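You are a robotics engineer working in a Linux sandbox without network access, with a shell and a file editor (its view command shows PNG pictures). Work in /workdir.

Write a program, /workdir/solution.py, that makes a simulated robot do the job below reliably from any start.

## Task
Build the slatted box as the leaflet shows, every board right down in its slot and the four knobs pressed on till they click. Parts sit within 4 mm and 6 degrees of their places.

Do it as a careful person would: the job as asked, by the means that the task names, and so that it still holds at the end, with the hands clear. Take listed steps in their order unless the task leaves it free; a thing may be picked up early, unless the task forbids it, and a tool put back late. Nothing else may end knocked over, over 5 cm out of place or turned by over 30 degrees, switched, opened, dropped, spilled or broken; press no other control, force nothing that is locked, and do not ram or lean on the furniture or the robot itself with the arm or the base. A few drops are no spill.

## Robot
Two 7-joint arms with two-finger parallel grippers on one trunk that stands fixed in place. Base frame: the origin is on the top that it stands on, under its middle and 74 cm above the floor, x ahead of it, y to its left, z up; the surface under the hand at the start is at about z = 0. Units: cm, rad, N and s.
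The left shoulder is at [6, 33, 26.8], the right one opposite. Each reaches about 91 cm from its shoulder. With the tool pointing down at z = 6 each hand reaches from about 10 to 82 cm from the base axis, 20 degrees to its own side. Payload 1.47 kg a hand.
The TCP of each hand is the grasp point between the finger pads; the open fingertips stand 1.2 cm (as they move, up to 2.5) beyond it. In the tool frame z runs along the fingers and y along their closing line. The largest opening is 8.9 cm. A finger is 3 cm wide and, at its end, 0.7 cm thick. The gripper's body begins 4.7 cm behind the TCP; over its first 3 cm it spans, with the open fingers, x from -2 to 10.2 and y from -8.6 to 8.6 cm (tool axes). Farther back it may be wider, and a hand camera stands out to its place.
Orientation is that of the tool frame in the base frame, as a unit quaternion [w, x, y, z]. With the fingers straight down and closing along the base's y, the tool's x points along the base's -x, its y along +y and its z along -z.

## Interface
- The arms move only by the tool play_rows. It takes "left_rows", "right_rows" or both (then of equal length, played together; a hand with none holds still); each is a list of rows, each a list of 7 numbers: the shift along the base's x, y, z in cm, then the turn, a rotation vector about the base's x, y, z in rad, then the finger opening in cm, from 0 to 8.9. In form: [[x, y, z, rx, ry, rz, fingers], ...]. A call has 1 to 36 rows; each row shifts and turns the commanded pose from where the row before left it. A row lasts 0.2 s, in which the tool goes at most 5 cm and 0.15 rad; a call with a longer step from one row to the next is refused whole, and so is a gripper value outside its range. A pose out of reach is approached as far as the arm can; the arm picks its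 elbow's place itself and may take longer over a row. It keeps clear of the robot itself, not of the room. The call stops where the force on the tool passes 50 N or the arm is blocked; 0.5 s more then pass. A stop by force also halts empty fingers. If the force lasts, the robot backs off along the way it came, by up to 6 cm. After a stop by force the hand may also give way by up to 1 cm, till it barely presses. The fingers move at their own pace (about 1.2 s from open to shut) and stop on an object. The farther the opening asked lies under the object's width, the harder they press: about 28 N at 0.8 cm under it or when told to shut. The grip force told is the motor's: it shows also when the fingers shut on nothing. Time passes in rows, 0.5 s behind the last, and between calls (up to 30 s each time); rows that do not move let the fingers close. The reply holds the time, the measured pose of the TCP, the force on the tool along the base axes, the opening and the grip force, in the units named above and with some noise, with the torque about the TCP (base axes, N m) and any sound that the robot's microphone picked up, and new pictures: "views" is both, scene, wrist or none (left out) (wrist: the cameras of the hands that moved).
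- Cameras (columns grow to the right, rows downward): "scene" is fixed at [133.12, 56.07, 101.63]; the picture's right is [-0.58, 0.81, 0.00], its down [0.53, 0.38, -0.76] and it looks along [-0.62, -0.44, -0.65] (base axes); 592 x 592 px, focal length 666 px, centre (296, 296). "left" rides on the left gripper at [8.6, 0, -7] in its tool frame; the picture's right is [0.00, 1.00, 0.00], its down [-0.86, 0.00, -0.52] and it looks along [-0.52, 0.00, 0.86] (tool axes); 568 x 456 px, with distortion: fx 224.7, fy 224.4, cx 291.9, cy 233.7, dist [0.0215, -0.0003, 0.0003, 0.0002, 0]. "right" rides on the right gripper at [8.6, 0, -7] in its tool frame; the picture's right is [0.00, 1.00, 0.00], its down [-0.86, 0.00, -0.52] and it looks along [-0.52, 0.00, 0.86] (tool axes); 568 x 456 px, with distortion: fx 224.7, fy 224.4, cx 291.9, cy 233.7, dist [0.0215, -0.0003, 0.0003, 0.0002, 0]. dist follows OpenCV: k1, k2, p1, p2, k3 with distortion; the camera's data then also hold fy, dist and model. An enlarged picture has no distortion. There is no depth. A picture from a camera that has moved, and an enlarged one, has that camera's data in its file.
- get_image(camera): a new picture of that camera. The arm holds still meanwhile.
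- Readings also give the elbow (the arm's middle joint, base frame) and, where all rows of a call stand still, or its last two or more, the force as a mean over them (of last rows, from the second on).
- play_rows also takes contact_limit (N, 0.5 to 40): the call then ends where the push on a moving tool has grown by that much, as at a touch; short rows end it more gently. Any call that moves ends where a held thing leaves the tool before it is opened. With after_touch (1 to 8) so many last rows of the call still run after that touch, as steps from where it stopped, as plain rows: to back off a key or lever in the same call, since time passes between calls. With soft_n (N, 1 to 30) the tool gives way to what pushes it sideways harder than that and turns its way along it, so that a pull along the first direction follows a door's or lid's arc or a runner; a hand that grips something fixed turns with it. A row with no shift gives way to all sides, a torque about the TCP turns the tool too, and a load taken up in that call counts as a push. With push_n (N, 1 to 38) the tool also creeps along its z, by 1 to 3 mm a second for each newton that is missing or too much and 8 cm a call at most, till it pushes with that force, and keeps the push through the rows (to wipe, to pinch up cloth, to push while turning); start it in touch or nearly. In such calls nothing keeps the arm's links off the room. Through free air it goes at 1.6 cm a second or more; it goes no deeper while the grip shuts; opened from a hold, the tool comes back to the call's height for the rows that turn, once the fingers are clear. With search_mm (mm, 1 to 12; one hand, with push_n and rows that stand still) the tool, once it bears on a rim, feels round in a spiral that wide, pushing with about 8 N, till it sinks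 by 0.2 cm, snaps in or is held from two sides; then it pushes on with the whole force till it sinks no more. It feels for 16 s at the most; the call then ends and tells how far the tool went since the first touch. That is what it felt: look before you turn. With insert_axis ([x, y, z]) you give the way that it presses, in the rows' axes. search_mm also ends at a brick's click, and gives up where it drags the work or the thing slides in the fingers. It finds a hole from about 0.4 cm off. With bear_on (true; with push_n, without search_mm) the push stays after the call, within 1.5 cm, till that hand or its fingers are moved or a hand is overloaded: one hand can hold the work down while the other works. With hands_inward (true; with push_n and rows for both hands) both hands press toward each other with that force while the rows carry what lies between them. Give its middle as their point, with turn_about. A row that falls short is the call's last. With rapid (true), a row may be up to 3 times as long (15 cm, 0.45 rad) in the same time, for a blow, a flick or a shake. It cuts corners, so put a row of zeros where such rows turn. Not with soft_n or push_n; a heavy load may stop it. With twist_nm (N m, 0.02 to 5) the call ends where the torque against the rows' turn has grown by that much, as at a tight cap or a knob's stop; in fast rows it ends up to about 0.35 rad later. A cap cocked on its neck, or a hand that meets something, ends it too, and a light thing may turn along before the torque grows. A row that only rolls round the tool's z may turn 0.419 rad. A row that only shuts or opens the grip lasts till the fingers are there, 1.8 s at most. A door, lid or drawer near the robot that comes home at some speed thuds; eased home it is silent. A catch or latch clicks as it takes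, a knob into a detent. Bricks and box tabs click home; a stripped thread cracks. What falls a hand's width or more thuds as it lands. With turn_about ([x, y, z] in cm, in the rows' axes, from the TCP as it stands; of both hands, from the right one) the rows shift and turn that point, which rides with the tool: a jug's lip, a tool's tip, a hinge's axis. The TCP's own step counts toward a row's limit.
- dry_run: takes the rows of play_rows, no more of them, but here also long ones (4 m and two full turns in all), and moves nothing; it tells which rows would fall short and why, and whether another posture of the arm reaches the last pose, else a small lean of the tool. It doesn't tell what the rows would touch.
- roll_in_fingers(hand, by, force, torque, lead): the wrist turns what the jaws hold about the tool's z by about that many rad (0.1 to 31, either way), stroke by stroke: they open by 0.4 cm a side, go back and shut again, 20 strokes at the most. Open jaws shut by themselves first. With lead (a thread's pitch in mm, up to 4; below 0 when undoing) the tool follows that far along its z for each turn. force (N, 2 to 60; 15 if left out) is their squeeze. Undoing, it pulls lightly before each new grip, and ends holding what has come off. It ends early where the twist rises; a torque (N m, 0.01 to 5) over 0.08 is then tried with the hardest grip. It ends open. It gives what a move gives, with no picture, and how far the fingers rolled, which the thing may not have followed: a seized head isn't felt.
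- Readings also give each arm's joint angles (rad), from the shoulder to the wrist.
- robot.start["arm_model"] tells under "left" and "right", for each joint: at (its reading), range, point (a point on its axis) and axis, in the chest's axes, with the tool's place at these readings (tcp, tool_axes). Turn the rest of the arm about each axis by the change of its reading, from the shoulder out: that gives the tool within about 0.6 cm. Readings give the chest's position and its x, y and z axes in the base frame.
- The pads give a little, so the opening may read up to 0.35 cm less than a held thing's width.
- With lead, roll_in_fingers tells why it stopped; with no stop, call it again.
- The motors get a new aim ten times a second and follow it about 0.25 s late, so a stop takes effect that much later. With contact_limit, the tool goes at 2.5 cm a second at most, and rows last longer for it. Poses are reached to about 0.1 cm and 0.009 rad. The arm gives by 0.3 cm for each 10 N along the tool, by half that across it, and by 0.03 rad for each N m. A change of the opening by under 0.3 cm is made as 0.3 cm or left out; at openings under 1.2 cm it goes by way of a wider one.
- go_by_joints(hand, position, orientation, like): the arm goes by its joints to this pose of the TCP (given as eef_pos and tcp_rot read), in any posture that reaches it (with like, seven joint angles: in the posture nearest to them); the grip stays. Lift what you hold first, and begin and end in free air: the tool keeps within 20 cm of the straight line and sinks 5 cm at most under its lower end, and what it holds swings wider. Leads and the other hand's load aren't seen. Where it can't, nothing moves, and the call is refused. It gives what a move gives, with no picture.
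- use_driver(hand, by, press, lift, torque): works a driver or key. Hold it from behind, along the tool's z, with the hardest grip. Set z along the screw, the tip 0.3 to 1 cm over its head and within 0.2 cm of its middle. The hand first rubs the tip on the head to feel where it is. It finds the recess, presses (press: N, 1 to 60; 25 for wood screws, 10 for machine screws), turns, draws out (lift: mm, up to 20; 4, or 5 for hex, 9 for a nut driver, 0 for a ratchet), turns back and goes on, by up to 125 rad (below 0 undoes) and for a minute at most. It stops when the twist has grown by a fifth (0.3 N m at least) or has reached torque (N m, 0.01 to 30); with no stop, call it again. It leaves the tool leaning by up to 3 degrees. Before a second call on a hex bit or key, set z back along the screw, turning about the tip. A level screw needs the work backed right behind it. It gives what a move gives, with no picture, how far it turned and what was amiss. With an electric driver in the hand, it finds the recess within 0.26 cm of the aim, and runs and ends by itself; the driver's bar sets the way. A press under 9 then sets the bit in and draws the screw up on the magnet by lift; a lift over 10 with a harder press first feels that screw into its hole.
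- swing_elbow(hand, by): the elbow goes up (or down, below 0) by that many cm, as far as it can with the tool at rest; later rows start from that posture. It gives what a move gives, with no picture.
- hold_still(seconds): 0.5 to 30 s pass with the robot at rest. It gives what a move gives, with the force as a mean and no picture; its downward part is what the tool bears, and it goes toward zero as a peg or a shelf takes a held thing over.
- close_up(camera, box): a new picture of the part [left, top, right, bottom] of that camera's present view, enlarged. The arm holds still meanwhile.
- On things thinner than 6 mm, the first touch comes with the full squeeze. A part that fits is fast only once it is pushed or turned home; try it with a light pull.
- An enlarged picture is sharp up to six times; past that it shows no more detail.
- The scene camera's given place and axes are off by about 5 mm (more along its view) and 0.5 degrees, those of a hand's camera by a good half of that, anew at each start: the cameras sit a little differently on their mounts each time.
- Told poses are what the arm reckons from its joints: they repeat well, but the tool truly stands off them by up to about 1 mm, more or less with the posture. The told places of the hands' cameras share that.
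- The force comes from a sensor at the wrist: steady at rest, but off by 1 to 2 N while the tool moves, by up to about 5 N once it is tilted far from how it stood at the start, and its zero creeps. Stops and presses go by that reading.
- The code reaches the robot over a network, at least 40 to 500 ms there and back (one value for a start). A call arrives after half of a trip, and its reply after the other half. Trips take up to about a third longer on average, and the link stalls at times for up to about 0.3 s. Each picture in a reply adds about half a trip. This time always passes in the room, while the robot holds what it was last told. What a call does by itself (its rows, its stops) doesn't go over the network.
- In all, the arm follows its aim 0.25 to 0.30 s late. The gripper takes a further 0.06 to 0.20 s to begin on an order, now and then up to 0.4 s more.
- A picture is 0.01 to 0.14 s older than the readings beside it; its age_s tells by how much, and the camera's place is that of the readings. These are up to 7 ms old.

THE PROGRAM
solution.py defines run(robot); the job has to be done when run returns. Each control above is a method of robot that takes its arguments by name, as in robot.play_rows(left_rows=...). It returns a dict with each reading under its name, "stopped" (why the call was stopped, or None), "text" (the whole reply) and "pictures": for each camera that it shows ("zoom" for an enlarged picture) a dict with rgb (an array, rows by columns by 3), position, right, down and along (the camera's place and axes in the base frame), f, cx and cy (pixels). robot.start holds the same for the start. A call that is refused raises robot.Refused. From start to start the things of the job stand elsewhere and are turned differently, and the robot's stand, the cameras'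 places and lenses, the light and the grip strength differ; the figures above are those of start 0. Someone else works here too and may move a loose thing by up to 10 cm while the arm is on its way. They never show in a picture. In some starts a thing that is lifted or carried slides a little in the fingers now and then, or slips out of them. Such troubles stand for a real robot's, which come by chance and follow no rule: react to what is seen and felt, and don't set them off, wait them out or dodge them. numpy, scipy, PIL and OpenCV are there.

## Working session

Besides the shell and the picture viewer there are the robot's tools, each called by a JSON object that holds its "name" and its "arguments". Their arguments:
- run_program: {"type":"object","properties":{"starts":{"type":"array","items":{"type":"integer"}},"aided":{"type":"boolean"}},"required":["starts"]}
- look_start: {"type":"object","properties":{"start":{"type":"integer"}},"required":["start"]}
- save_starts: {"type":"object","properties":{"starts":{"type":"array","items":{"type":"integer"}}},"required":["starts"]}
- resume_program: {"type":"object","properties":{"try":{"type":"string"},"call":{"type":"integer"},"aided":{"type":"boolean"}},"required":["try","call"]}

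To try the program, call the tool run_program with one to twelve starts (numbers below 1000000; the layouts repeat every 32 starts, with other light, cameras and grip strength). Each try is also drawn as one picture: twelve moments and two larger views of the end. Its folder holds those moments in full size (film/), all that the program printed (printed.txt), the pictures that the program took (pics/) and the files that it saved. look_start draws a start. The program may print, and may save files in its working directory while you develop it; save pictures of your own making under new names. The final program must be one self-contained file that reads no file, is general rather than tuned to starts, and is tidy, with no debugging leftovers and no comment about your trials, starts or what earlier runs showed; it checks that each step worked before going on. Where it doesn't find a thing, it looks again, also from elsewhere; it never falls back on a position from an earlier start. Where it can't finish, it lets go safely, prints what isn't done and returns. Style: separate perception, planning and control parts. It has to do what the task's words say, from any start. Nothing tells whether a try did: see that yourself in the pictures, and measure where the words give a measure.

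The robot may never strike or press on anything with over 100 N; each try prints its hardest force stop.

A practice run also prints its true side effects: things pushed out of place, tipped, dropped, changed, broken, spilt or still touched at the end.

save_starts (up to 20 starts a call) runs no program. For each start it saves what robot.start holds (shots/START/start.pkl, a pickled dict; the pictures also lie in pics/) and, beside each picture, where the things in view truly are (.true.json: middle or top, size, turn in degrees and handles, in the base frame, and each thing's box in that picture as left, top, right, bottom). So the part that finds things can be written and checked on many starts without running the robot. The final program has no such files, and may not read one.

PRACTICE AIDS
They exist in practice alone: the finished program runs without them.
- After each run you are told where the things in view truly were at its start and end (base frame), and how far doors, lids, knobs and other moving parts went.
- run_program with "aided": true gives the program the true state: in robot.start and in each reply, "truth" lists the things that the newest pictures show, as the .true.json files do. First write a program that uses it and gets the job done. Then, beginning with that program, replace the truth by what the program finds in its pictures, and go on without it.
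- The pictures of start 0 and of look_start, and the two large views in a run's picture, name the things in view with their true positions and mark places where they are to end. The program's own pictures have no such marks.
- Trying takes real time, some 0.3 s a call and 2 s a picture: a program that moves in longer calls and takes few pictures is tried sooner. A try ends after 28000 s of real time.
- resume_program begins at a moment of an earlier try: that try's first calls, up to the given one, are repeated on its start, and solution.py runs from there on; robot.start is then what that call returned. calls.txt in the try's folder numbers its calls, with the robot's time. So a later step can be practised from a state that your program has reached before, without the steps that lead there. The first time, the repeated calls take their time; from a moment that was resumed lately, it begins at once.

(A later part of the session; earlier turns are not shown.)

View /workdir/pics/m1.png

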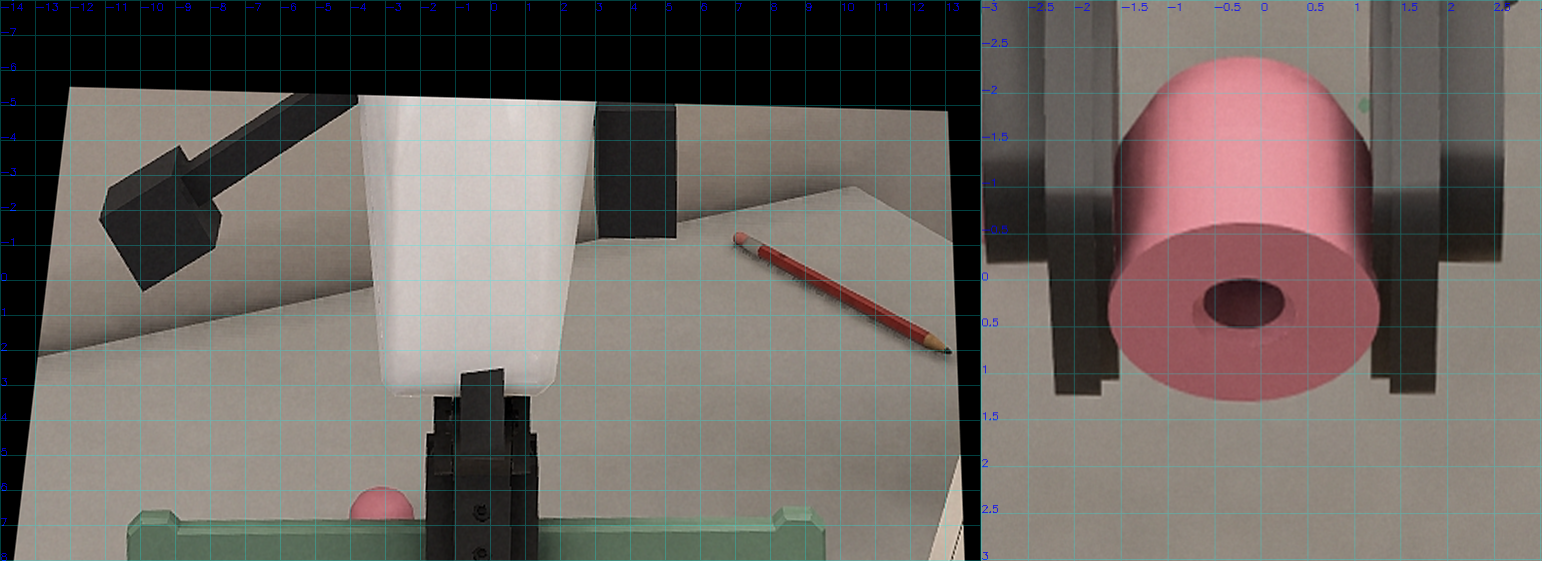

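```bash
cd /workdir; ls; cat src/a_geometry.py src/b_kit.py; cat build.py
```

```text
build.py
colours.pkl
core.py
geo.py
lib0.py
lib1.py
mont.py
pics
reach.py
runs
shots
solution.py
src
start0
stats.py
t1.py
t2.py
t3.py
t4.py
tab.py
"""Builds the slatted box: posts, divider, end boards, green slats, cream slats, knobs.

Lengths are in cm, angles in degrees unless said otherwise; poses are 4x4 matrices in the base frame.
The parts of this file: geometry, the kit, perception, planning, control, the job.
"""
import itertools
from dataclasses import dataclass

import cv2
import numpy as np
from scipy.ndimage import gaussian_filter1d
from scipy.spatial import ConvexHull
from scipy.spatial.transform import Rotation


# ======================================================================================================
# Geometry
# ======================================================================================================

def wrap(angle):
    return (angle + 180.0) % 360.0 - 180.0


def frame(position=(0, 0, 0), yaw=0.0, pitch=0.0, roll=0.0):
    pose = np.eye(4)
    pose[:3, :3] = Rotation.from_euler("ZYX", [yaw, pitch, roll], degrees=True).as_matrix()
    pose[:3, 3] = position
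    return pose


def small_motion(step):
    """The pose of a shift step[:3] and a turn step[3:] (a rotation vector, rad)."""
    pose = np.eye(4)
    pose[:3, :3] = Rotation.from_rotvec(step[3:]).as_matrix()
    pose[:3, 3] = step[:3]
    return pose


def inverse(pose):
    return np.linalg.inv(pose)


def apply(pose, points):
    return np.asarray(points, float) @ pose[:3, :3].T + pose[:3, 3]


def shifted(pose, shift):
    moved = pose.copy()
    moved[:3, 3] += shift
    return moved


def at_height(pose, z):
    return shifted(pose, (0, 0, z - pose[2, 3]))


def yaw_of(pose):
    return np.degrees(np.arctan2(pose[1, 0], pose[0, 0]))


def lean_of(pose):
    return np.degrees(np.arccos(np.clip(pose[2, 2], -1, 1)))


def turn_between(first, second):
    """The rotation vector (base axes, rad) that turns the first pose into the second."""
    return Rotation.from_matrix(second[:3, :3] @ first[:3, :3].T).as_rotvec()


def tool_pose(position, heading, tilt=0.0):
    """The tool pointing down with its camera toward `heading`, the fingers tilted that way by `tilt`."""
    return frame(position, heading, -tilt, 180.0)


def heading_of(tool):
    return np.degrees(np.arctan2(tool[0, 1], -tool[1, 1]))


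def tilt_of(tool):
    return np.degrees(np.arctan2(tool[2, 0], -tool[2, 2]))


class Solid:
    """A convex body of one colour."""

    def __init__(self, corners, colour):
        hull = ConvexHull(np.asarray(corners, float))
        self.corners = hull.points[hull.vertices]
        self.planes = np.unique(np.round(hull.equations, 6), axis=0)
        self.colour = colour
        self.centre = (self.corners.min(0) + self.corners.max(0)) / 2
        self.radius = np.linalg.norm(self.corners - self.centre, axis=1).max()

    def distance(self, points):
        """How far points lie outside the nearest face; below zero inside."""
        return (points @ self.planes[:, :3].T + self.planes[:, 3]).max(1)

    def entry(self, origin, rays):
        """How far unit rays go from the origin till they meet the body; infinite where they miss it."""
        depth = np.full(len(rays), np.inf)
        offset = self.centre - origin
        near = np.flatnonzero(offset @ offset - np.maximum(rays @ offset, 0) ** 2 <= self.radius ** 2)
        if len(near):
            slope = rays[near] @ self.planes[:, :3].T
            slope[np.abs(slope) < 1e-9] = 1e-9
            reach = -(self.planes[:, :3] @ origin + self.planes[:, 3]) / slope
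            enter = np.where(slope < 0, reach, -np.inf).max(1)
            leave = np.where(slope > 0, reach, np.inf).min(1)
            depth[near] = np.where((enter < leave) & (enter > 0), enter, np.inf)
        return depth


def block(xs, ys, zs, colour, top_bevel=0.0):
    corners = [(x, y, z) for x in xs for y in ys for z in (zs[0], zs[1] - top_bevel)]
    corners += [(x, y, zs[1]) for x in (xs[0] + top_bevel, xs[1] - top_bevel)
                for y in (ys[0] + top_bevel, ys[1] - top_bevel)]
    return Solid(corners, colour)


def turned(profile, colour, sides=24):
    """A body of revolution about z from (radius, z) pairs."""
    angles = np.linspace(0, 2 * np.pi, sides, endpoint=False)
    return Solid([(r * np.cos(a), r * np.sin(a), z) for r, z in profile for a in angles], colour)


def plank(outline, colour, thickness=0.7, bevel=0.15):
    """A board in the xz plane with bevelled edges, from its convex outline (counter-clockwise)."""
    outline = np.asarray(outline, float)
    along = np.roll(outline, -1, 0) - outline
    inward = np.column_stack([-along[:, 1], along[:, 0]]) / np.linalg.norm(along, axis=1)[:, None]
    before = np.roll(inward, 1, 0)
    face = outline + bevel * (inward + before) / (1 + (inward * before).sum(1))[:, None]
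    return Solid([(x, side * y, z) for ring, y in ((outline, thickness / 2 - bevel), (face, thickness / 2))
                  for x, z in ring for side in (-1, 1)], colour)


def clipped_rectangle(xs, zs, cut):
    (x0, x1), (z0, z1) = xs, zs
    return [(x0 + cut, z0), (x1 - cut, z0), (x1, z0 + cut), (x1, z1 - cut),
            (x1 - cut, z1), (x0 + cut, z1), (x0, z1 - cut), (x0, z0 + cut)]


# ======================================================================================================
# The kit: shapes of the parts (origin under the middle, x along them) and their places in the box
# ======================================================================================================

FLOOR_TOP = 1.8
MORTISE_X, MORTISE_Y = 10.7, 6.2
GROOVE_OFFSET = 0.28          # the grooves lie this far outward of the middle of a post
POST_TENON, POST_TOP, PIN_TOP = 1.2, 10.6, 11.5
DIVIDER_TENON = 1.2
BOARD_HEIGHT, SLAT_HEIGHT = 9.2, 4.6
KNOB_RADIUS, KNOB_HEIGHT = 1.45, 2.3
CORNERS = ((-1, -1, 0), (1, -1, 90), (1, 1, 180), (-1, 1, 270))   # with the yaw that faces the grooves in


def post_shape(grooved):
    sections = [((-1.3, 1.3), (-1.3, 1.3))]
    if grooved:
        sections = [((-1.3, 0.6), (-1.3, 0.6)), ((-1.3, 1.3), (-1.3, -0.7)), ((-1.3, -0.7), (-1.3, 1.3)),
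                    ((0.15, 1.3), (0.15, 1.3))]
    return [block(xs, ys, (POST_TENON, POST_TOP), "teal", 0.06) for xs, ys in sections] + [
        turned([(0.4, POST_TOP), (0.4, PIN_TOP - 0.12), (0.3, PIN_TOP)], "wood"),
        block((-0.69, 0.69), (-0.69, 0.69), (0, POST_TENON), "tenon")]


def divider_shape():
    arc = [(4.7 + 1.2 * np.cos(a), 8.0 + 1.2 * np.sin(a)) for a in np.linspace(0, np.pi / 2, 6)]
    outline = [(-5.9, DIVIDER_TENON), (5.9, DIVIDER_TENON)] + arc + [(-x, z) for x, z in arc[::-1]]
    return [plank(outline, "mint"), block((-2.97, 2.97), (-0.33, 0.33), (0, DIVIDER_TENON), "mint")]


def slat_shape(colour):
    ears = [plank(clipped_rectangle(xs, (0, SLAT_HEIGHT), 0.38), colour) for xs in ((-10, -8.45), (8.45, 10))]
    return ears + [plank([(-9.5, 0.3), (9.5, 0.3), (9.5, 4.3), (-9.5, 4.3)], colour)]


def knob_shape():
    dome = [(KNOB_RADIUS * np.cos(a), 1.15 + 1.15 * np.sin(a)) for a in np.linspace(0, 1.45, 7)]
    return [turned([(KNOB_RADIUS, 0)] + dome, "pink")]


def leaflet_shape():
    """The sheet on its stand (origin in the middle of its foot, x out of it) and the larger prints on it."""
    slope = np.radians(60)

    def on_sheet(outline, colour):
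        return Solid([(lift - up * np.cos(slope), across, up * np.sin(slope))
                      for across, up in outline for lift in (0.02, 0.1)], colour)

    stand = Solid([(x, y, z) for x, z in ((0, 0), (-15.3, 26.5), (-19, 0)) for y in (-21, 21)], "plain")
    return [stand,
            on_sheet([(8, 0.9), (18.8, 0.9), (18.8, 7.9), (8, 7.9)], "wood"),
            on_sheet([(-15.8, 25.2), (-8.8, 22.5), (-11.4, 19.3), (-18.5, 22.1)], "wood"),
            on_sheet([(-8.8, 8.7), (-8.1, 8.0), (-7.4, 8.7), (-8.1, 9.4)], "pink")]


SHAPES = {
    "floor": [block((-12.5, 12.5), (-8, 8), (0, FLOOR_TOP), "wood")],
    "post": post_shape(grooved=True),
    "unread post": post_shape(grooved=False),
    "divider": divider_shape(),
    "end board": [plank(clipped_rectangle((-5.5, 5.5), (0, BOARD_HEIGHT), 0.4), "sage")],
    "green slat": slat_shape("sage"),
    "cream slat": slat_shape("cream"),
    "knob": knob_shape(),
    "post holder": [block((-5.2, 5.2), (-5.2, 5.2), (0, 2.2), "wood")],
    "board holder": [block((-5, 5), (-6, 6), (0, 2.4), "wood")],
    "slat holder": [block((-6, 6), (-8, 8), (0, 2.4), "wood")],
    "leaflet": leaflet_shape(),
}

# The holes of the floor board: middle and half sizes.
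FLOOR_HOLES = [((sx * MORTISE_X, sy * MORTISE_Y), (0.735, 0.735)) for sx, sy, _ in CORNERS]
FLOOR_HOLES += [((0, 0), (0.39, 3.03))]


class Thing:
    """Something on the table or in a hand, and where it is believed to be."""

    def __init__(self, kind, pose, solids=None):
        self.kind = kind
        self.pose = pose
        self.own_solids = solids
        self.support = None       # the holder or floor board that it stands in
        self.seat = None          # its place in the box, if it is in one

    @property
    def solids(self):
        return self.own_solids or SHAPES[self.kind]

    @property
    def position(self):
        return self.pose[:3, 3]

    def corners(self):
        return apply(self.pose, np.vstack([solid.corners for solid in self.solids]))

    def distance(self, points):
        local = apply(inverse(self.pose), points)
        return np.min([solid.distance(local) for solid in self.solids], axis=0)


def fingertip_reach(opening):
    """How far the fingertips stand beyond the TCP; the fingers swing on 5.5 cm links."""
    return np.sqrt(5.5 ** 2 - (opening / 2 - 0.89) ** 2) - 3.0


def hand_shape(opening):
    """The gripper with its camera and wrist, in the tool frame."""
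    tip, inner = fingertip_reach(opening), opening / 2
    solids = [Solid([(x * depth, y * width, z) for depth, width, z in ((2.1, 5.0, -4.7), (3.8, 5.6, -14))
                     for x in (-1, 1) for y in (-1, 1)], "hand"),
              turned([(4.5, -14), (6.0, -20), (6.0, -32)], "hand", sides=10),
              block((-7, -3), (-2.5, 2.5), (-16, -10), "hand")]
    for side in (-1, 1):
        solids += [block((-1.62, 1.62), sorted((side * inner, side * (inner + 0.72))), (tip - 4.6, tip), "hand"),
                   block((-1.1, 1.1), sorted((side * inner, side * (inner + 1.42))), (tip - 4.6, tip - 1.25), "hand"),
                   Solid([(x, side * y, z) for x in (-1.75, 1.75)
                          for y, z in ((inner, tip - 4), (inner + 1.9, tip - 4), (inner + 4.4, tip - 6.2),
                                       (max(inner + 4.4, 6.8), -6.5), (5, -9), (1, -7), (inner, tip - 6))], "hand")]
    return solids


CAMERA_HOUSING = block((6.6, 10.4), (-1.6, 1.6), (-12, -4.7), "hand")
import glob,sys
src=''.join(open(f).read() for f in sorted(glob.glob('/workdir/src/[a-y]_*.py')))
open('/workdir/core.py','w').write(src)
extra=''.join('\n\n'+open(f).read() for f in sys.argv[1:] if f!='-')
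if len(sys.argv)>1: open('/workdir/solution.py','w').write(src+extra)
```

```bash
cd /workdir; cat lib1.py geo.py stats.py reach.py mont.py; cat solution.py
```

```text
import numpy as np, pickle, json, cv2
from scipy.spatial.transform import Rotation as Rot
SH={'left':np.array([6,33.]),'right':np.array([6,-33.])}
def quat2R(q): return Rot.from_quat([q[1],q[2],q[3],q[0]])
def tool(psi,tilt=0.0):
    return Rot.from_euler('z',psi,degrees=True)*Rot.from_euler('y',-tilt,degrees=True)*Rot.from_quat([1,0,0,0])
def wrap(a): return (a+180)%360-180
def azim(h,p): return np.degrees(np.arctan2(p[1]-SH[h][1],p[0]-SH[h][0]))
def proj(c,P):
    d=np.array(P,float)-c['position']; return np.array([c['cx']+c['f']*(d@c['right'])/(d@c['along']), c['cy']+c['f']*(d@c['down'])/(d@c['along'])])
class R:
    def __init__(s,robot):
        s.robot=robot; s.last=dict(robot.start); s.open={h:min(8.9,s.last[h+'_opening']) for h in('left','right')}; s.S=[]
    def pos(s,h): return np.array(s.last[h+'_eef_pos'],float)
    def rot(s,h): return quat2R(s.last[h+'_tcp_rot'])
    def pt(s,h):
        M=s.rot(h).as_matrix(); psi=np.degrees(np.arctan2(M[0,1],-M[1,1])); 
        return psi, np.degrees(np.arctan2(M[2,0],-M[2,2]))
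    def upd(s,r,h=None,tag=''):
        s.last.update(r)
        if h: print(tag,h,r['t'],r[h+'_eef_pos'],np.round(s.pt(h),2),'F',r[h+'_wrist_force'],'T',r[h+'_torque'],'op',r[h+'_opening'],r[h+'_finger_force'],'q',r[h+'_joint angles'],r['stopped'],[l for l in r['text'].split('\n') if not any(l.startswith(k) for k in('t:','left_','right_','chest','left joints','right joints'))])
        return r
    def go(s,h,p,psi=None,tilt=None,op=None,step=3.0,tag='',**kw):
        if op is not None: s.open[h]=op
        p0=s.pos(h); p=np.array(p,float); a0,t0=s.pt(h)
        if psi is None: psi=a0
        if tilt is None: tilt=t0
        a0=azim(h,p0)+wrap(a0-azim(h,p0)); psi=azim(h,p)+wrap(psi-azim(h,p))
        n=int(max(1,np.ceil(np.linalg.norm(p-p0)/step),np.ceil(np.hypot(psi-a0,tilt-t0)/7.5)))
        rows=[]; pr=s.rot(h)
        for k in range(1,n+1):
            nr=tool(a0+(psi-a0)*k/n,t0+(tilt-t0)*k/n); rows.append(list((p-p0)/n)+list((nr*pr.inv()).as_rotvec())+[s.open[h]]); pr=nr
        while rows:
            r=s.upd(s.robot.play_rows(**{h+'_rows':rows[:36]},**kw),h,tag+' go %s %.1f %.1f ->'%(np.round(p,2),psi,tilt)); rows=rows[36:]
        return r
    def grip(s,h,op):
        s.open[h]=op
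        return s.upd(s.robot.play_rows(**{h+'_rows':[[0]*6+[op]]}),h,'grip')
    def keep(s,a,name):
        for k,v in a['pictures'].items():
            s.S.append((name,v,dict((k2,v2) for k2,v2 in s.last.items() if k2!='pictures')))
            cv2.imwrite(f'x_{len(s.S)-1:02d}_{name}.png',v['rgb'][:,:,::-1])
        return list(a['pictures'].values())[0]
    def zoom(s,h,c,P,w,name):
        u,v=proj(c,P); H=w*456/568 if h!='scene' else w
        W_,H_=(568,456) if h!='scene' else (592,592)
        u=np.clip(u,w/2,W_-w/2); v=np.clip(v,H/2,H_-H/2)
        return s.keep(s.robot.close_up(camera=h,box=[int(u-w/2),int(v-H/2),int(u+w/2),int(v+H/2)]),name)
    def save(s): pickle.dump(s.S,open('S.pkl','wb'))
import numpy as np,pickle,cv2
def ray(c,u,v):
    u=np.asarray(u,float);v=np.asarray(v,float)
    x=(u-c['cx'])/c['f']; y=(v-c['cy'])/c.get('fy',c['f'])
    if 'dist' in c:
        K=np.array([[c['f'],0,c['cx']],[0,c['fy'],c['cy']],[0,0,1]])
        p=cv2.undistortPoints(np.stack([u,v],-1).reshape(-1,1,2),K,np.array(c['dist'])).reshape(u.shape+(2,)); x,y=p[...,0],p[...,1]
    return x[...,None]*c['right']+y[...,None]*c['down']+c['along']
def onz(c,u,v,z):
    d=ray(c,u,v); return c['position']+d*((z-c['position'][2])/d[...,2])[...,None]
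def proj(c,P):
    d=np.array(P,float)-c['position']; x=(d@c['right'])/(d@c['along']); y=(d@c['down'])/(d@c['along'])
    if 'dist' in c:
        k1,k2,p1,p2,k3=c['dist']; r=x*x+y*y; g=1+k1*r+k2*r*r+k3*r**3
        x,y=x*g+2*p1*x*y+p2*(r+2*x*x), y*g+p1*(r+2*y*y)+2*p2*x*y
    return np.stack([c['cx']+c['f']*x,c['cy']+c.get('fy',c['f'])*y],-1)
def rect(c,org,ex,ey,hx,hy,s,grid=1.0):
    """rectify plane; s px per cm"""
    org,ex,ey=map(lambda a:np.array(a,float),(org,ex,ey))
    X,Y=np.meshgrid(np.arange(-hx*s,hx*s+1)/s,np.arange(-hy*s,hy*s+1)/s)
    p=proj(c,org+X[...,None]*ex+Y[...,None]*ey).astype(np.float32)
    im=cv2.remap(np.ascontiguousarray(c['rgb'][:,:,::-1]),p[...,0],p[...,1],cv2.INTER_CUBIC)
    if grid:
        o=im.copy()
        for g in np.arange(-np.floor(hx/grid)*grid,hx+1e-6,grid):
            cv2.line(o,(int(round((g+hx)*s)),0),(int(round((g+hx)*s)),im.shape[0]),(255,255,0),1); cv2.putText(im,'%g'%round(g,2),(int((g+hx)*s),10),0,0.35,(255,0,0))
        for g in np.arange(-np.floor(hy/grid)*grid,hy+1e-6,grid):
            cv2.line(o,(0,int(round((g+hy)*s))),(im.shape[1],int(round((g+hy)*s))),(255,255,0),1); cv2.putText(im,'%g'%round(g,2),(0,int((g+hy)*s)),0,0.35,(255,0,0))
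        im=cv2.addWeighted(im,0.75,o,0.25,0)
    return im
from core import *
import pickle,json,geo
from reach import things
def world(s):
    by=things(s); out=[]
    for n,l in by.items():
        if n=='side slat':
            l=sorted(l,key=lambda t:t['centre'][0])
        for i,t in enumerate(l):
            k={'mortised floor board':'floor','corner post':'post','side slat':['cream slat','green slat'][i%2],'end board':'end board','divider board':'divider','post knob':'knob'}.get(n)
            if k: out.append(Thing(k,frame([*t['centre'][:2],t['foot_top_z'][0]],t['yaw'])))
    for h,ks in (('post holder',['post']),('board holder',['divider']),('slat holder',['cream slat','green slat'])):
        m=[t for t in out if t.kind in ks]; p=np.mean([t.position for t in m],0); out.append(Thing(h,frame([p[0],p[1],0],yaw_of(m[0].pose))))
    return out
def labels(c,th):
    H,W=c['rgb'].shape[:2]; u,v=np.meshgrid(np.arange(W),np.arange(H)); r=geo.ray(c,u.ravel(),v.ravel()); r/=np.linalg.norm(r,axis=1)[:,None]
    D=np.full(len(r),np.inf); L=np.full(len(r),'',object)
    for t in th:
        I=inverse(t.pose); o=apply(I,c['position']); rr=r@I[:3,:3].T
        for s in t.solids:
            d=s.entry(o,rr); m=d<D; D[m]=d[m]; L[m]=s.colour
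    P=c['position']+r*(-c['position'][2]/r[:,2])[:,None]
    L[(L=='')&(P[:,0]>38)&(P[:,0]<70)&(abs(P[:,1])<55)]='table'
    return L.reshape(H,W)
if __name__=='__main__':
    data=[]
    for s in range(32):
        d=pickle.load(open(f'shots/{s}/start.pkl','rb')); th=world(s)
        for cam in ('scene','left','right'):
            c=d['pictures'][cam]; L=labels(c,th)
            if cam!='scene': L[255:]=''
            o={}
            for k in ('table','wood','teal','sage','mint','cream','pink'):
                m=cv2.erode((L==k).astype(np.uint8),np.ones((7,7) if k not in('cream',) else (5,5),np.uint8))>0
                if m.sum()>10: o[k]=cv2.blur(c['rgb'],(2,2))[m].astype(float)
            data.append((s,cam,o))
    pickle.dump(data,open('colours.pkl','wb'))
import json,numpy as np
SH={'L':np.array([6,33,26.8]),'R':np.array([6,-33,26.8])}
def d(h,p,psi,t):
    psi,t=np.radians([psi,t]); z=np.array([np.sin(t)*np.cos(psi),np.sin(t)*np.sin(psi),-np.cos(t)])
    v=SH[h]-(np.array(p)-24.7*z); a=v@z; r=np.linalg.norm(v-a*z); return np.hypot(a,r-7.6)
def need(h,p,psis,lim=62.5):
    for t in range(0,61,5):
        if min(d(h,p,a,t) for a in psis)<=lim: return t
    return 99
def things(s):
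    th={}
    for c in ['scene','left','right']:
        for t in json.load(open(f'shots/{s}/pics/000_{c}.true.json'))['things']: th[(t['name'],tuple(t['centre']))]=t
    by={}
    for t in th.values(): by.setdefault(t['name'],[]).append(t)
    return by
if __name__=='__main__':
  for s in range(32):
    by=things(s); f=by['mortised floor board'][0]; a=f['yaw']; c=np.array(f['centre'][:2]); e=np.array([np.cos(np.radians(a)),np.sin(np.radians(a))]); n=np.array([-e[1],e[0]])
    M=sorted([c+i*10.65*e+j*6.15*n for i in(1,-1) for j in (1,-1)],key=lambda p:-p[1])
    o='%2d post '%s+' '.join('%2d/%2d'%tuple(need(h,[*m,19],[a+90*k for k in range(4)]) for h in 'LR') for m in M)
    o+=' | div %2d/%2d'%tuple(need(h,[*c,16],[a+90,a-90]) for h in 'LR')
    o+=' | end '+' '.join('%2d/%2d'%tuple(need(h,[*(c+i*10.93*e),22],[a+90,a-90]) for h in 'LR') for i in (1,-1))
    b=by['divider board'][0]
    o+=' rackR %2d'%need('R',[*b['centre'][:2],21],[b['yaw'],b['yaw']+180])
    o+=' | slat '+' '.join('%2d/%2d'%tuple(min(need(h,[*(c+i*6.43*n+k*e),18],[a,a+180]) for k in(-3,3)) for h in 'LR') for i in (1,-1))
    o+=' pick %2d'%max(need('R',[*t['centre'][:2],18],[t['yaw'],t['yaw']+180]) for t in by['side slat'])
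    o+=' | knob '+' '.join('%2d/%2d'%tuple(need(h,[*m,17],range(0,360,10)) for h in 'LR') for m in M)
    print(o)
import sys,cv2,numpy as np
out=sys.argv[1]; n=int(sys.argv[2]); fs=sys.argv[3:]
ims=[cv2.imread(f) for f in fs]
H=max(i.shape[0] for i in ims); W=max(i.shape[1] for i in ims)
P=[]
for f,i in zip(fs,ims):
    a=np.zeros((H,W,3),np.uint8); a[:i.shape[0],:i.shape[1]]=i
    cv2.putText(a,f.split('/')[-1][:-4],(3,14),0,0.5,(0,255,255),1); P.append(a)
while len(P)%n: P.append(np.zeros((H,W,3),np.uint8))
cv2.imwrite(out,np.vstack([np.hstack(P[k:k+n]) for k in range(0,len(P),n)]))
import numpy as np, pickle, json, cv2
from scipy.spatial.transform import Rotation as Rot
SH={'left':np.array([6,33.]),'right':np.array([6,-33.])}
def quat2R(q): return Rot.from_quat([q[1],q[2],q[3],q[0]])
def tool(psi,tilt=0.0):
    return Rot.from_euler('z',psi,degrees=True)*Rot.from_euler('y',-tilt,degrees=True)*Rot.from_quat([1,0,0,0])
def wrap(a): return (a+180)%360-180
def azim(h,p): return np.degrees(np.arctan2(p[1]-SH[h][1],p[0]-SH[h][0]))
def proj(c,P):
    d=np.array(P,float)-c['position']; return np.array([c['cx']+c['f']*(d@c['right'])/(d@c['along']), c['cy']+c['f']*(d@c['down'])/(d@c['along'])])
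class R:
    def __init__(s,robot):
        s.robot=robot; s.last=dict(robot.start); s.open={h:min(8.9,s.last[h+'_opening']) for h in('left','right')}; s.S=[]
    def pos(s,h): return np.array(s.last[h+'_eef_pos'],float)
    def rot(s,h): return quat2R(s.last[h+'_tcp_rot'])
    def pt(s,h):
        M=s.rot(h).as_matrix(); psi=np.degrees(np.arctan2(M[0,1],-M[1,1])); 
        return psi, np.degrees(np.arctan2(M[2,0],-M[2,2]))
    def upd(s,r,h=None,tag=''):
        s.last.update(r)
        if h: print(tag,h,r['t'],r[h+'_eef_pos'],np.round(s.pt(h),2),'F',r[h+'_wrist_force'],'T',r[h+'_torque'],'op',r[h+'_opening'],r[h+'_finger_force'],'q',r[h+'_joint angles'],r['stopped'],[l for l in r['text'].split('\n') if not any(l.startswith(k) for k in('t:','left_','right_','chest','left joints','right joints'))])
        return r
    def go(s,h,p,psi=None,tilt=None,op=None,step=3.0,tag='',**kw):
        if op is not None: s.open[h]=op
        p0=s.pos(h); p=np.array(p,float); a0,t0=s.pt(h)
        if psi is None: psi=a0
        if tilt is None: tilt=t0
        a0=azim(h,p0)+wrap(a0-azim(h,p0)); psi=azim(h,p)+wrap(psi-azim(h,p))
        n=int(max(1,np.ceil(np.linalg.norm(p-p0)/step),np.ceil(np.hypot(psi-a0,tilt-t0)/7.5)))
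        rows=[]; pr=s.rot(h)
        for k in range(1,n+1):
            nr=tool(a0+(psi-a0)*k/n,t0+(tilt-t0)*k/n); rows.append(list((p-p0)/n)+list((nr*pr.inv()).as_rotvec())+[s.open[h]]); pr=nr
        while rows:
            r=s.upd(s.robot.play_rows(**{h+'_rows':rows[:36]},**kw),h,tag+' go %s %.1f %.1f ->'%(np.round(p,2),psi,tilt)); rows=rows[36:]
        return r
    def grip(s,h,op):
        s.open[h]=op
        return s.upd(s.robot.play_rows(**{h+'_rows':[[0]*6+[op]]}),h,'grip')
    def keep(s,a,name):
        for k,v in a['pictures'].items():
            s.S.append((name,v,dict((k2,v2) for k2,v2 in s.last.items() if k2!='pictures')))
            cv2.imwrite(f'x_{len(s.S)-1:02d}_{name}.png',v['rgb'][:,:,::-1])
        return list(a['pictures'].values())[0]
    def zoom(s,h,c,P,w,name):
        u,v=proj(c,P); H=w*456/568 if h!='scene' else w
        W_,H_=(568,456) if h!='scene' else (592,592)
        u=np.clip(u,w/2,W_-w/2); v=np.clip(v,H/2,H_-H/2)
        return s.keep(s.robot.close_up(camera=h,box=[int(u-w/2),int(v-H/2),int(u+w/2),int(v+H/2)]),name)
    def save(s): pickle.dump(s.S,open('S.pkl','wb'))
import time
def run(robot):
    r=R(robot); t0=time.time()
    T={}
    for t in robot.start['truth']: T.setdefault(t['name'],[]).append(t)
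    import io,contextlib
    with contextlib.redirect_stdout(io.StringIO()):
      for h,y in (('left',27),('right',-27)):
        r.go(h,[54,y,36],0,5)
        r.keep(robot.close_up(camera=h,box=[0,0,568,456]),'survey_'+h)
    def dry(h,p,psi,tilt):
        p=np.array(p,float); q=np.array([p[0],p[1],22]); rv=(tool(psi,tilt)*r.rot(h).inv()).as_rotvec()
        a=robot.dry_run(**{h+'_rows':[list(q-r.pos(h))+list(rv)+[5],list(p-q)+[0,0,0,5]]})
        print(h,p,psi,tilt,a['text'][:330].replace('\n',' | '),[k for k in a if k not in('text','truth','pictures','stopped')])
    for x in (32,28,25,22):
        for tilt in (0,-15,-30): dry('right',[x,-31,2.7],0,tilt)
    for x in (74,76,78): dry('right',[x,-33,12],0,0)
    for x in (82,85): dry('right',[x,-33,12],0,20)
    for a in (120,140,160): dry('right',[50,-33,12],a,0)
    h='left'; r.go(h,[52,10,16],0,0); p0=r.pos(h)
    for d in [(0,0,0)]*2+[(0.04,0,0)]*8+[(0,0.04,0)]*8+[(0,0,-0.15)]*8+[(0,0,0.5),(0,0,-0.5)]*3:
        a=r.upd(robot.play_rows(left_rows=[list(d)+[0,0,0,8.9]])); print(d,np.round(r.pos(h)-p0,2),np.round(r.pt(h),2),a['left_joint angles'])
    print(time.time()-t0)
    r.save()
```

View /workdir/start0/pics/000_scene.png

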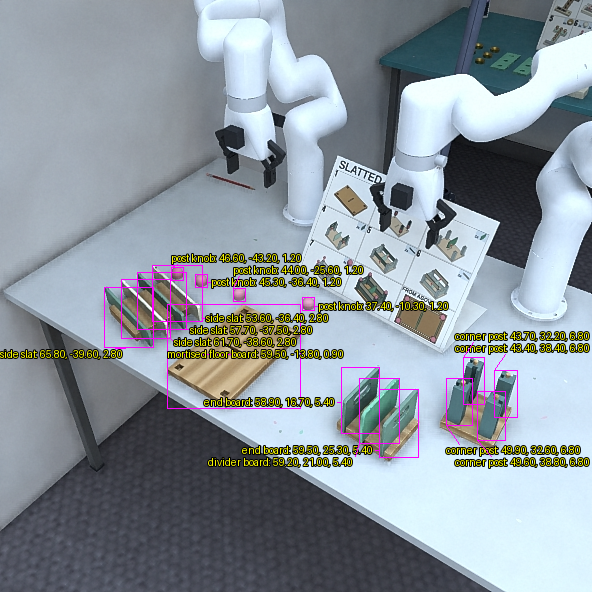

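```bash
cd /workdir; ls runs/*; python mont.py /tmp/m.png 2 runs/007_start3/x_*.png; cat shots/0/pics/000_scene.true.json | head -c 1500
```

```text
runs/002_start1:
pics

runs/004_start5:
calls.txt
film
film.png
pics
printed.txt
solution.py

runs/005_start5:
S.pkl
calls.txt
film
film.png
pics
printed.txt
solution.py
x_01_panel.png
x_02_panel.png
x_03_panel.png
x_04_panel.png
x_05_panel.png
x_06_panel.png
x_07_panel.png
x_08_panel.png
x_09_panel.png
x_10_posts.png
x_11_posts.png
x_12_post.png
x_13_post.png
x_14_post.png
x_15_post.png
x_16_posts.png
x_17_posts.png
x_18_boards.png
x_19_boards.png
x_20_boards.png
x_21_boards.png
x_22_floor.png
x_23_floor.png
x_24_floor.png
x_25_floor.png
x_26_slats.png
x_27_slats.png
x_28_slats.png
x_29_slats.png
x_30_knob.png

runs/006_start1:
S.pkl
calls.txt
film
film.png
pics
printed.txt
solution.py
x_00_post_hand.png
x_01_post.png
x_02_post.png
x_03_gripper.png
x_04_divider_hand.png
x_05_divider.png
x_06_divider.png
x_07_end_hand.png
x_08_end.png
x_09_end.png
x_10_slat_hand.png
x_11_slat.png
x_12_slat.png
x_13_knob_hand.png
x_14_knob.png
x_15_knob.png
x_16_knob.png
x_17_knob.png

runs/007_start3:
S.pkl
calls.txt
film
film.png
pics
printed.txt
solution.py
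x_00_survey_left.png
x_01_survey_right.png
{"time_s": 0.0, "things": [{"name": "mortised floor board", "centre": [59.5, -13.8, 0.9], "size": [25.0, 16.0, 1.8], "yaw": 0.0, "tilt": 0, "foot_top_z": [0.0, 1.8], "box": [167, 304, 300, 408]}, {"name": "corner post", "centre": [49.9, 32.6, 6.8], "size": [2.6, 2.6, 11.5], "yaw": -177.0, "tilt": 0, "foot_top_z": [1.0, 12.5], "box": [446, 378, 472, 425]}, {"name": "corner post", "centre": [49.6, 38.8, 6.8], "size": [2.6, 2.6, 11.5], "yaw": 93.0, "tilt": 0, "foot_top_z": [1.0, 12.5], "box": [477, 391, 505, 440]}, {"name": "corner post", "centre": [43.4, 38.4, 6.8], "size": [2.6, 2.6, 11.5], "yaw": -177.0, "tilt": 0, "foot_top_z": [1.0, 12.5], "box": [494, 370, 517, 417]}, {"name": "corner post", "centre": [43.7, 32.2, 6.8], "size": [2.6, 2.6, 11.5], "yaw": -87.0, "tilt": 0, "foot_top_z": [1.0, 12.5], "box": [463, 357, 484, 404]}, {"name": "side slat", "centre": [57.7, -37.5, 2.8], "size": [20.0, 0.7, 4.6], "yaw": 75.0, "tilt": 0, "foot_top_z": [0.5, 5.1], "box": [137, 272, 186, 329]}, {"name": "side slat", "centre": [65.8, -39.6, 2.8], "size": [20.0, 0.7, 4.6], "yaw": 75.0, "tilt": 0, "foot_top_z": [0.5, 5.1], "box": [104, 287, 153, 347]}, {"name": "side slat", "centre": [61.7, -38.6, 2.8], "size": [20.0, 0.7, 4.6], "yaw": 75.0, "tilt": 0, "foot_top_z": [0.5, 5.1], "box": [121, 279, 170, 338]}, {"name": "side slat", "centre": [53.6, -36.4, 2.8], "size": [20.0, 0.7, 4.6], "yaw": 75.0, "tilt": 0, "foot_top_z": [0.5, 5.1], "box": [152, 265, 202, 321]}, {"name": "end board", "cent
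```

View /tmp/m.png

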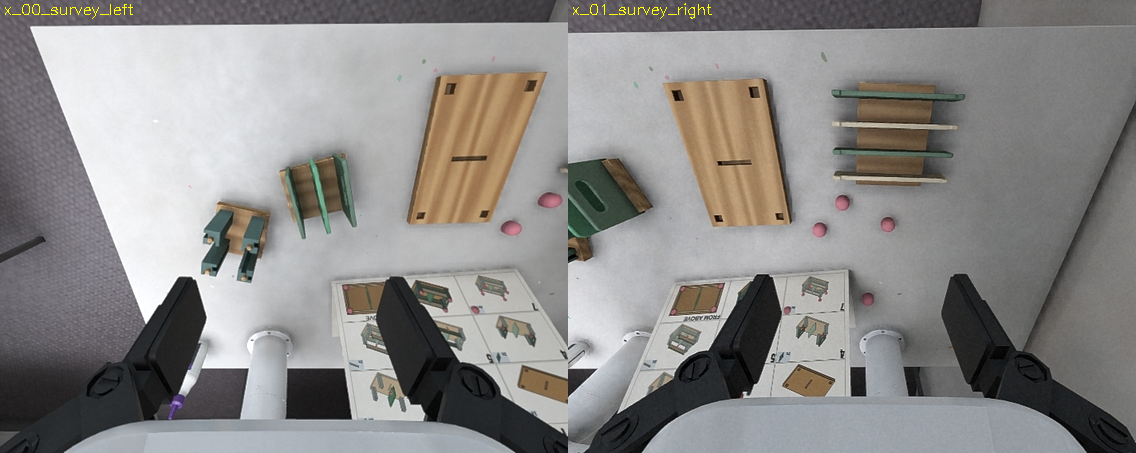

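```bash
cd /workdir/runs/006_start1; python ../../mont.py /tmp/m2.png 3 x_00_post_hand.png x_01_post.png x_04_divider_hand.png x_07_end_hand.png x_10_slat_hand.png x_13_knob_hand.png
```

```text
(no output)
```

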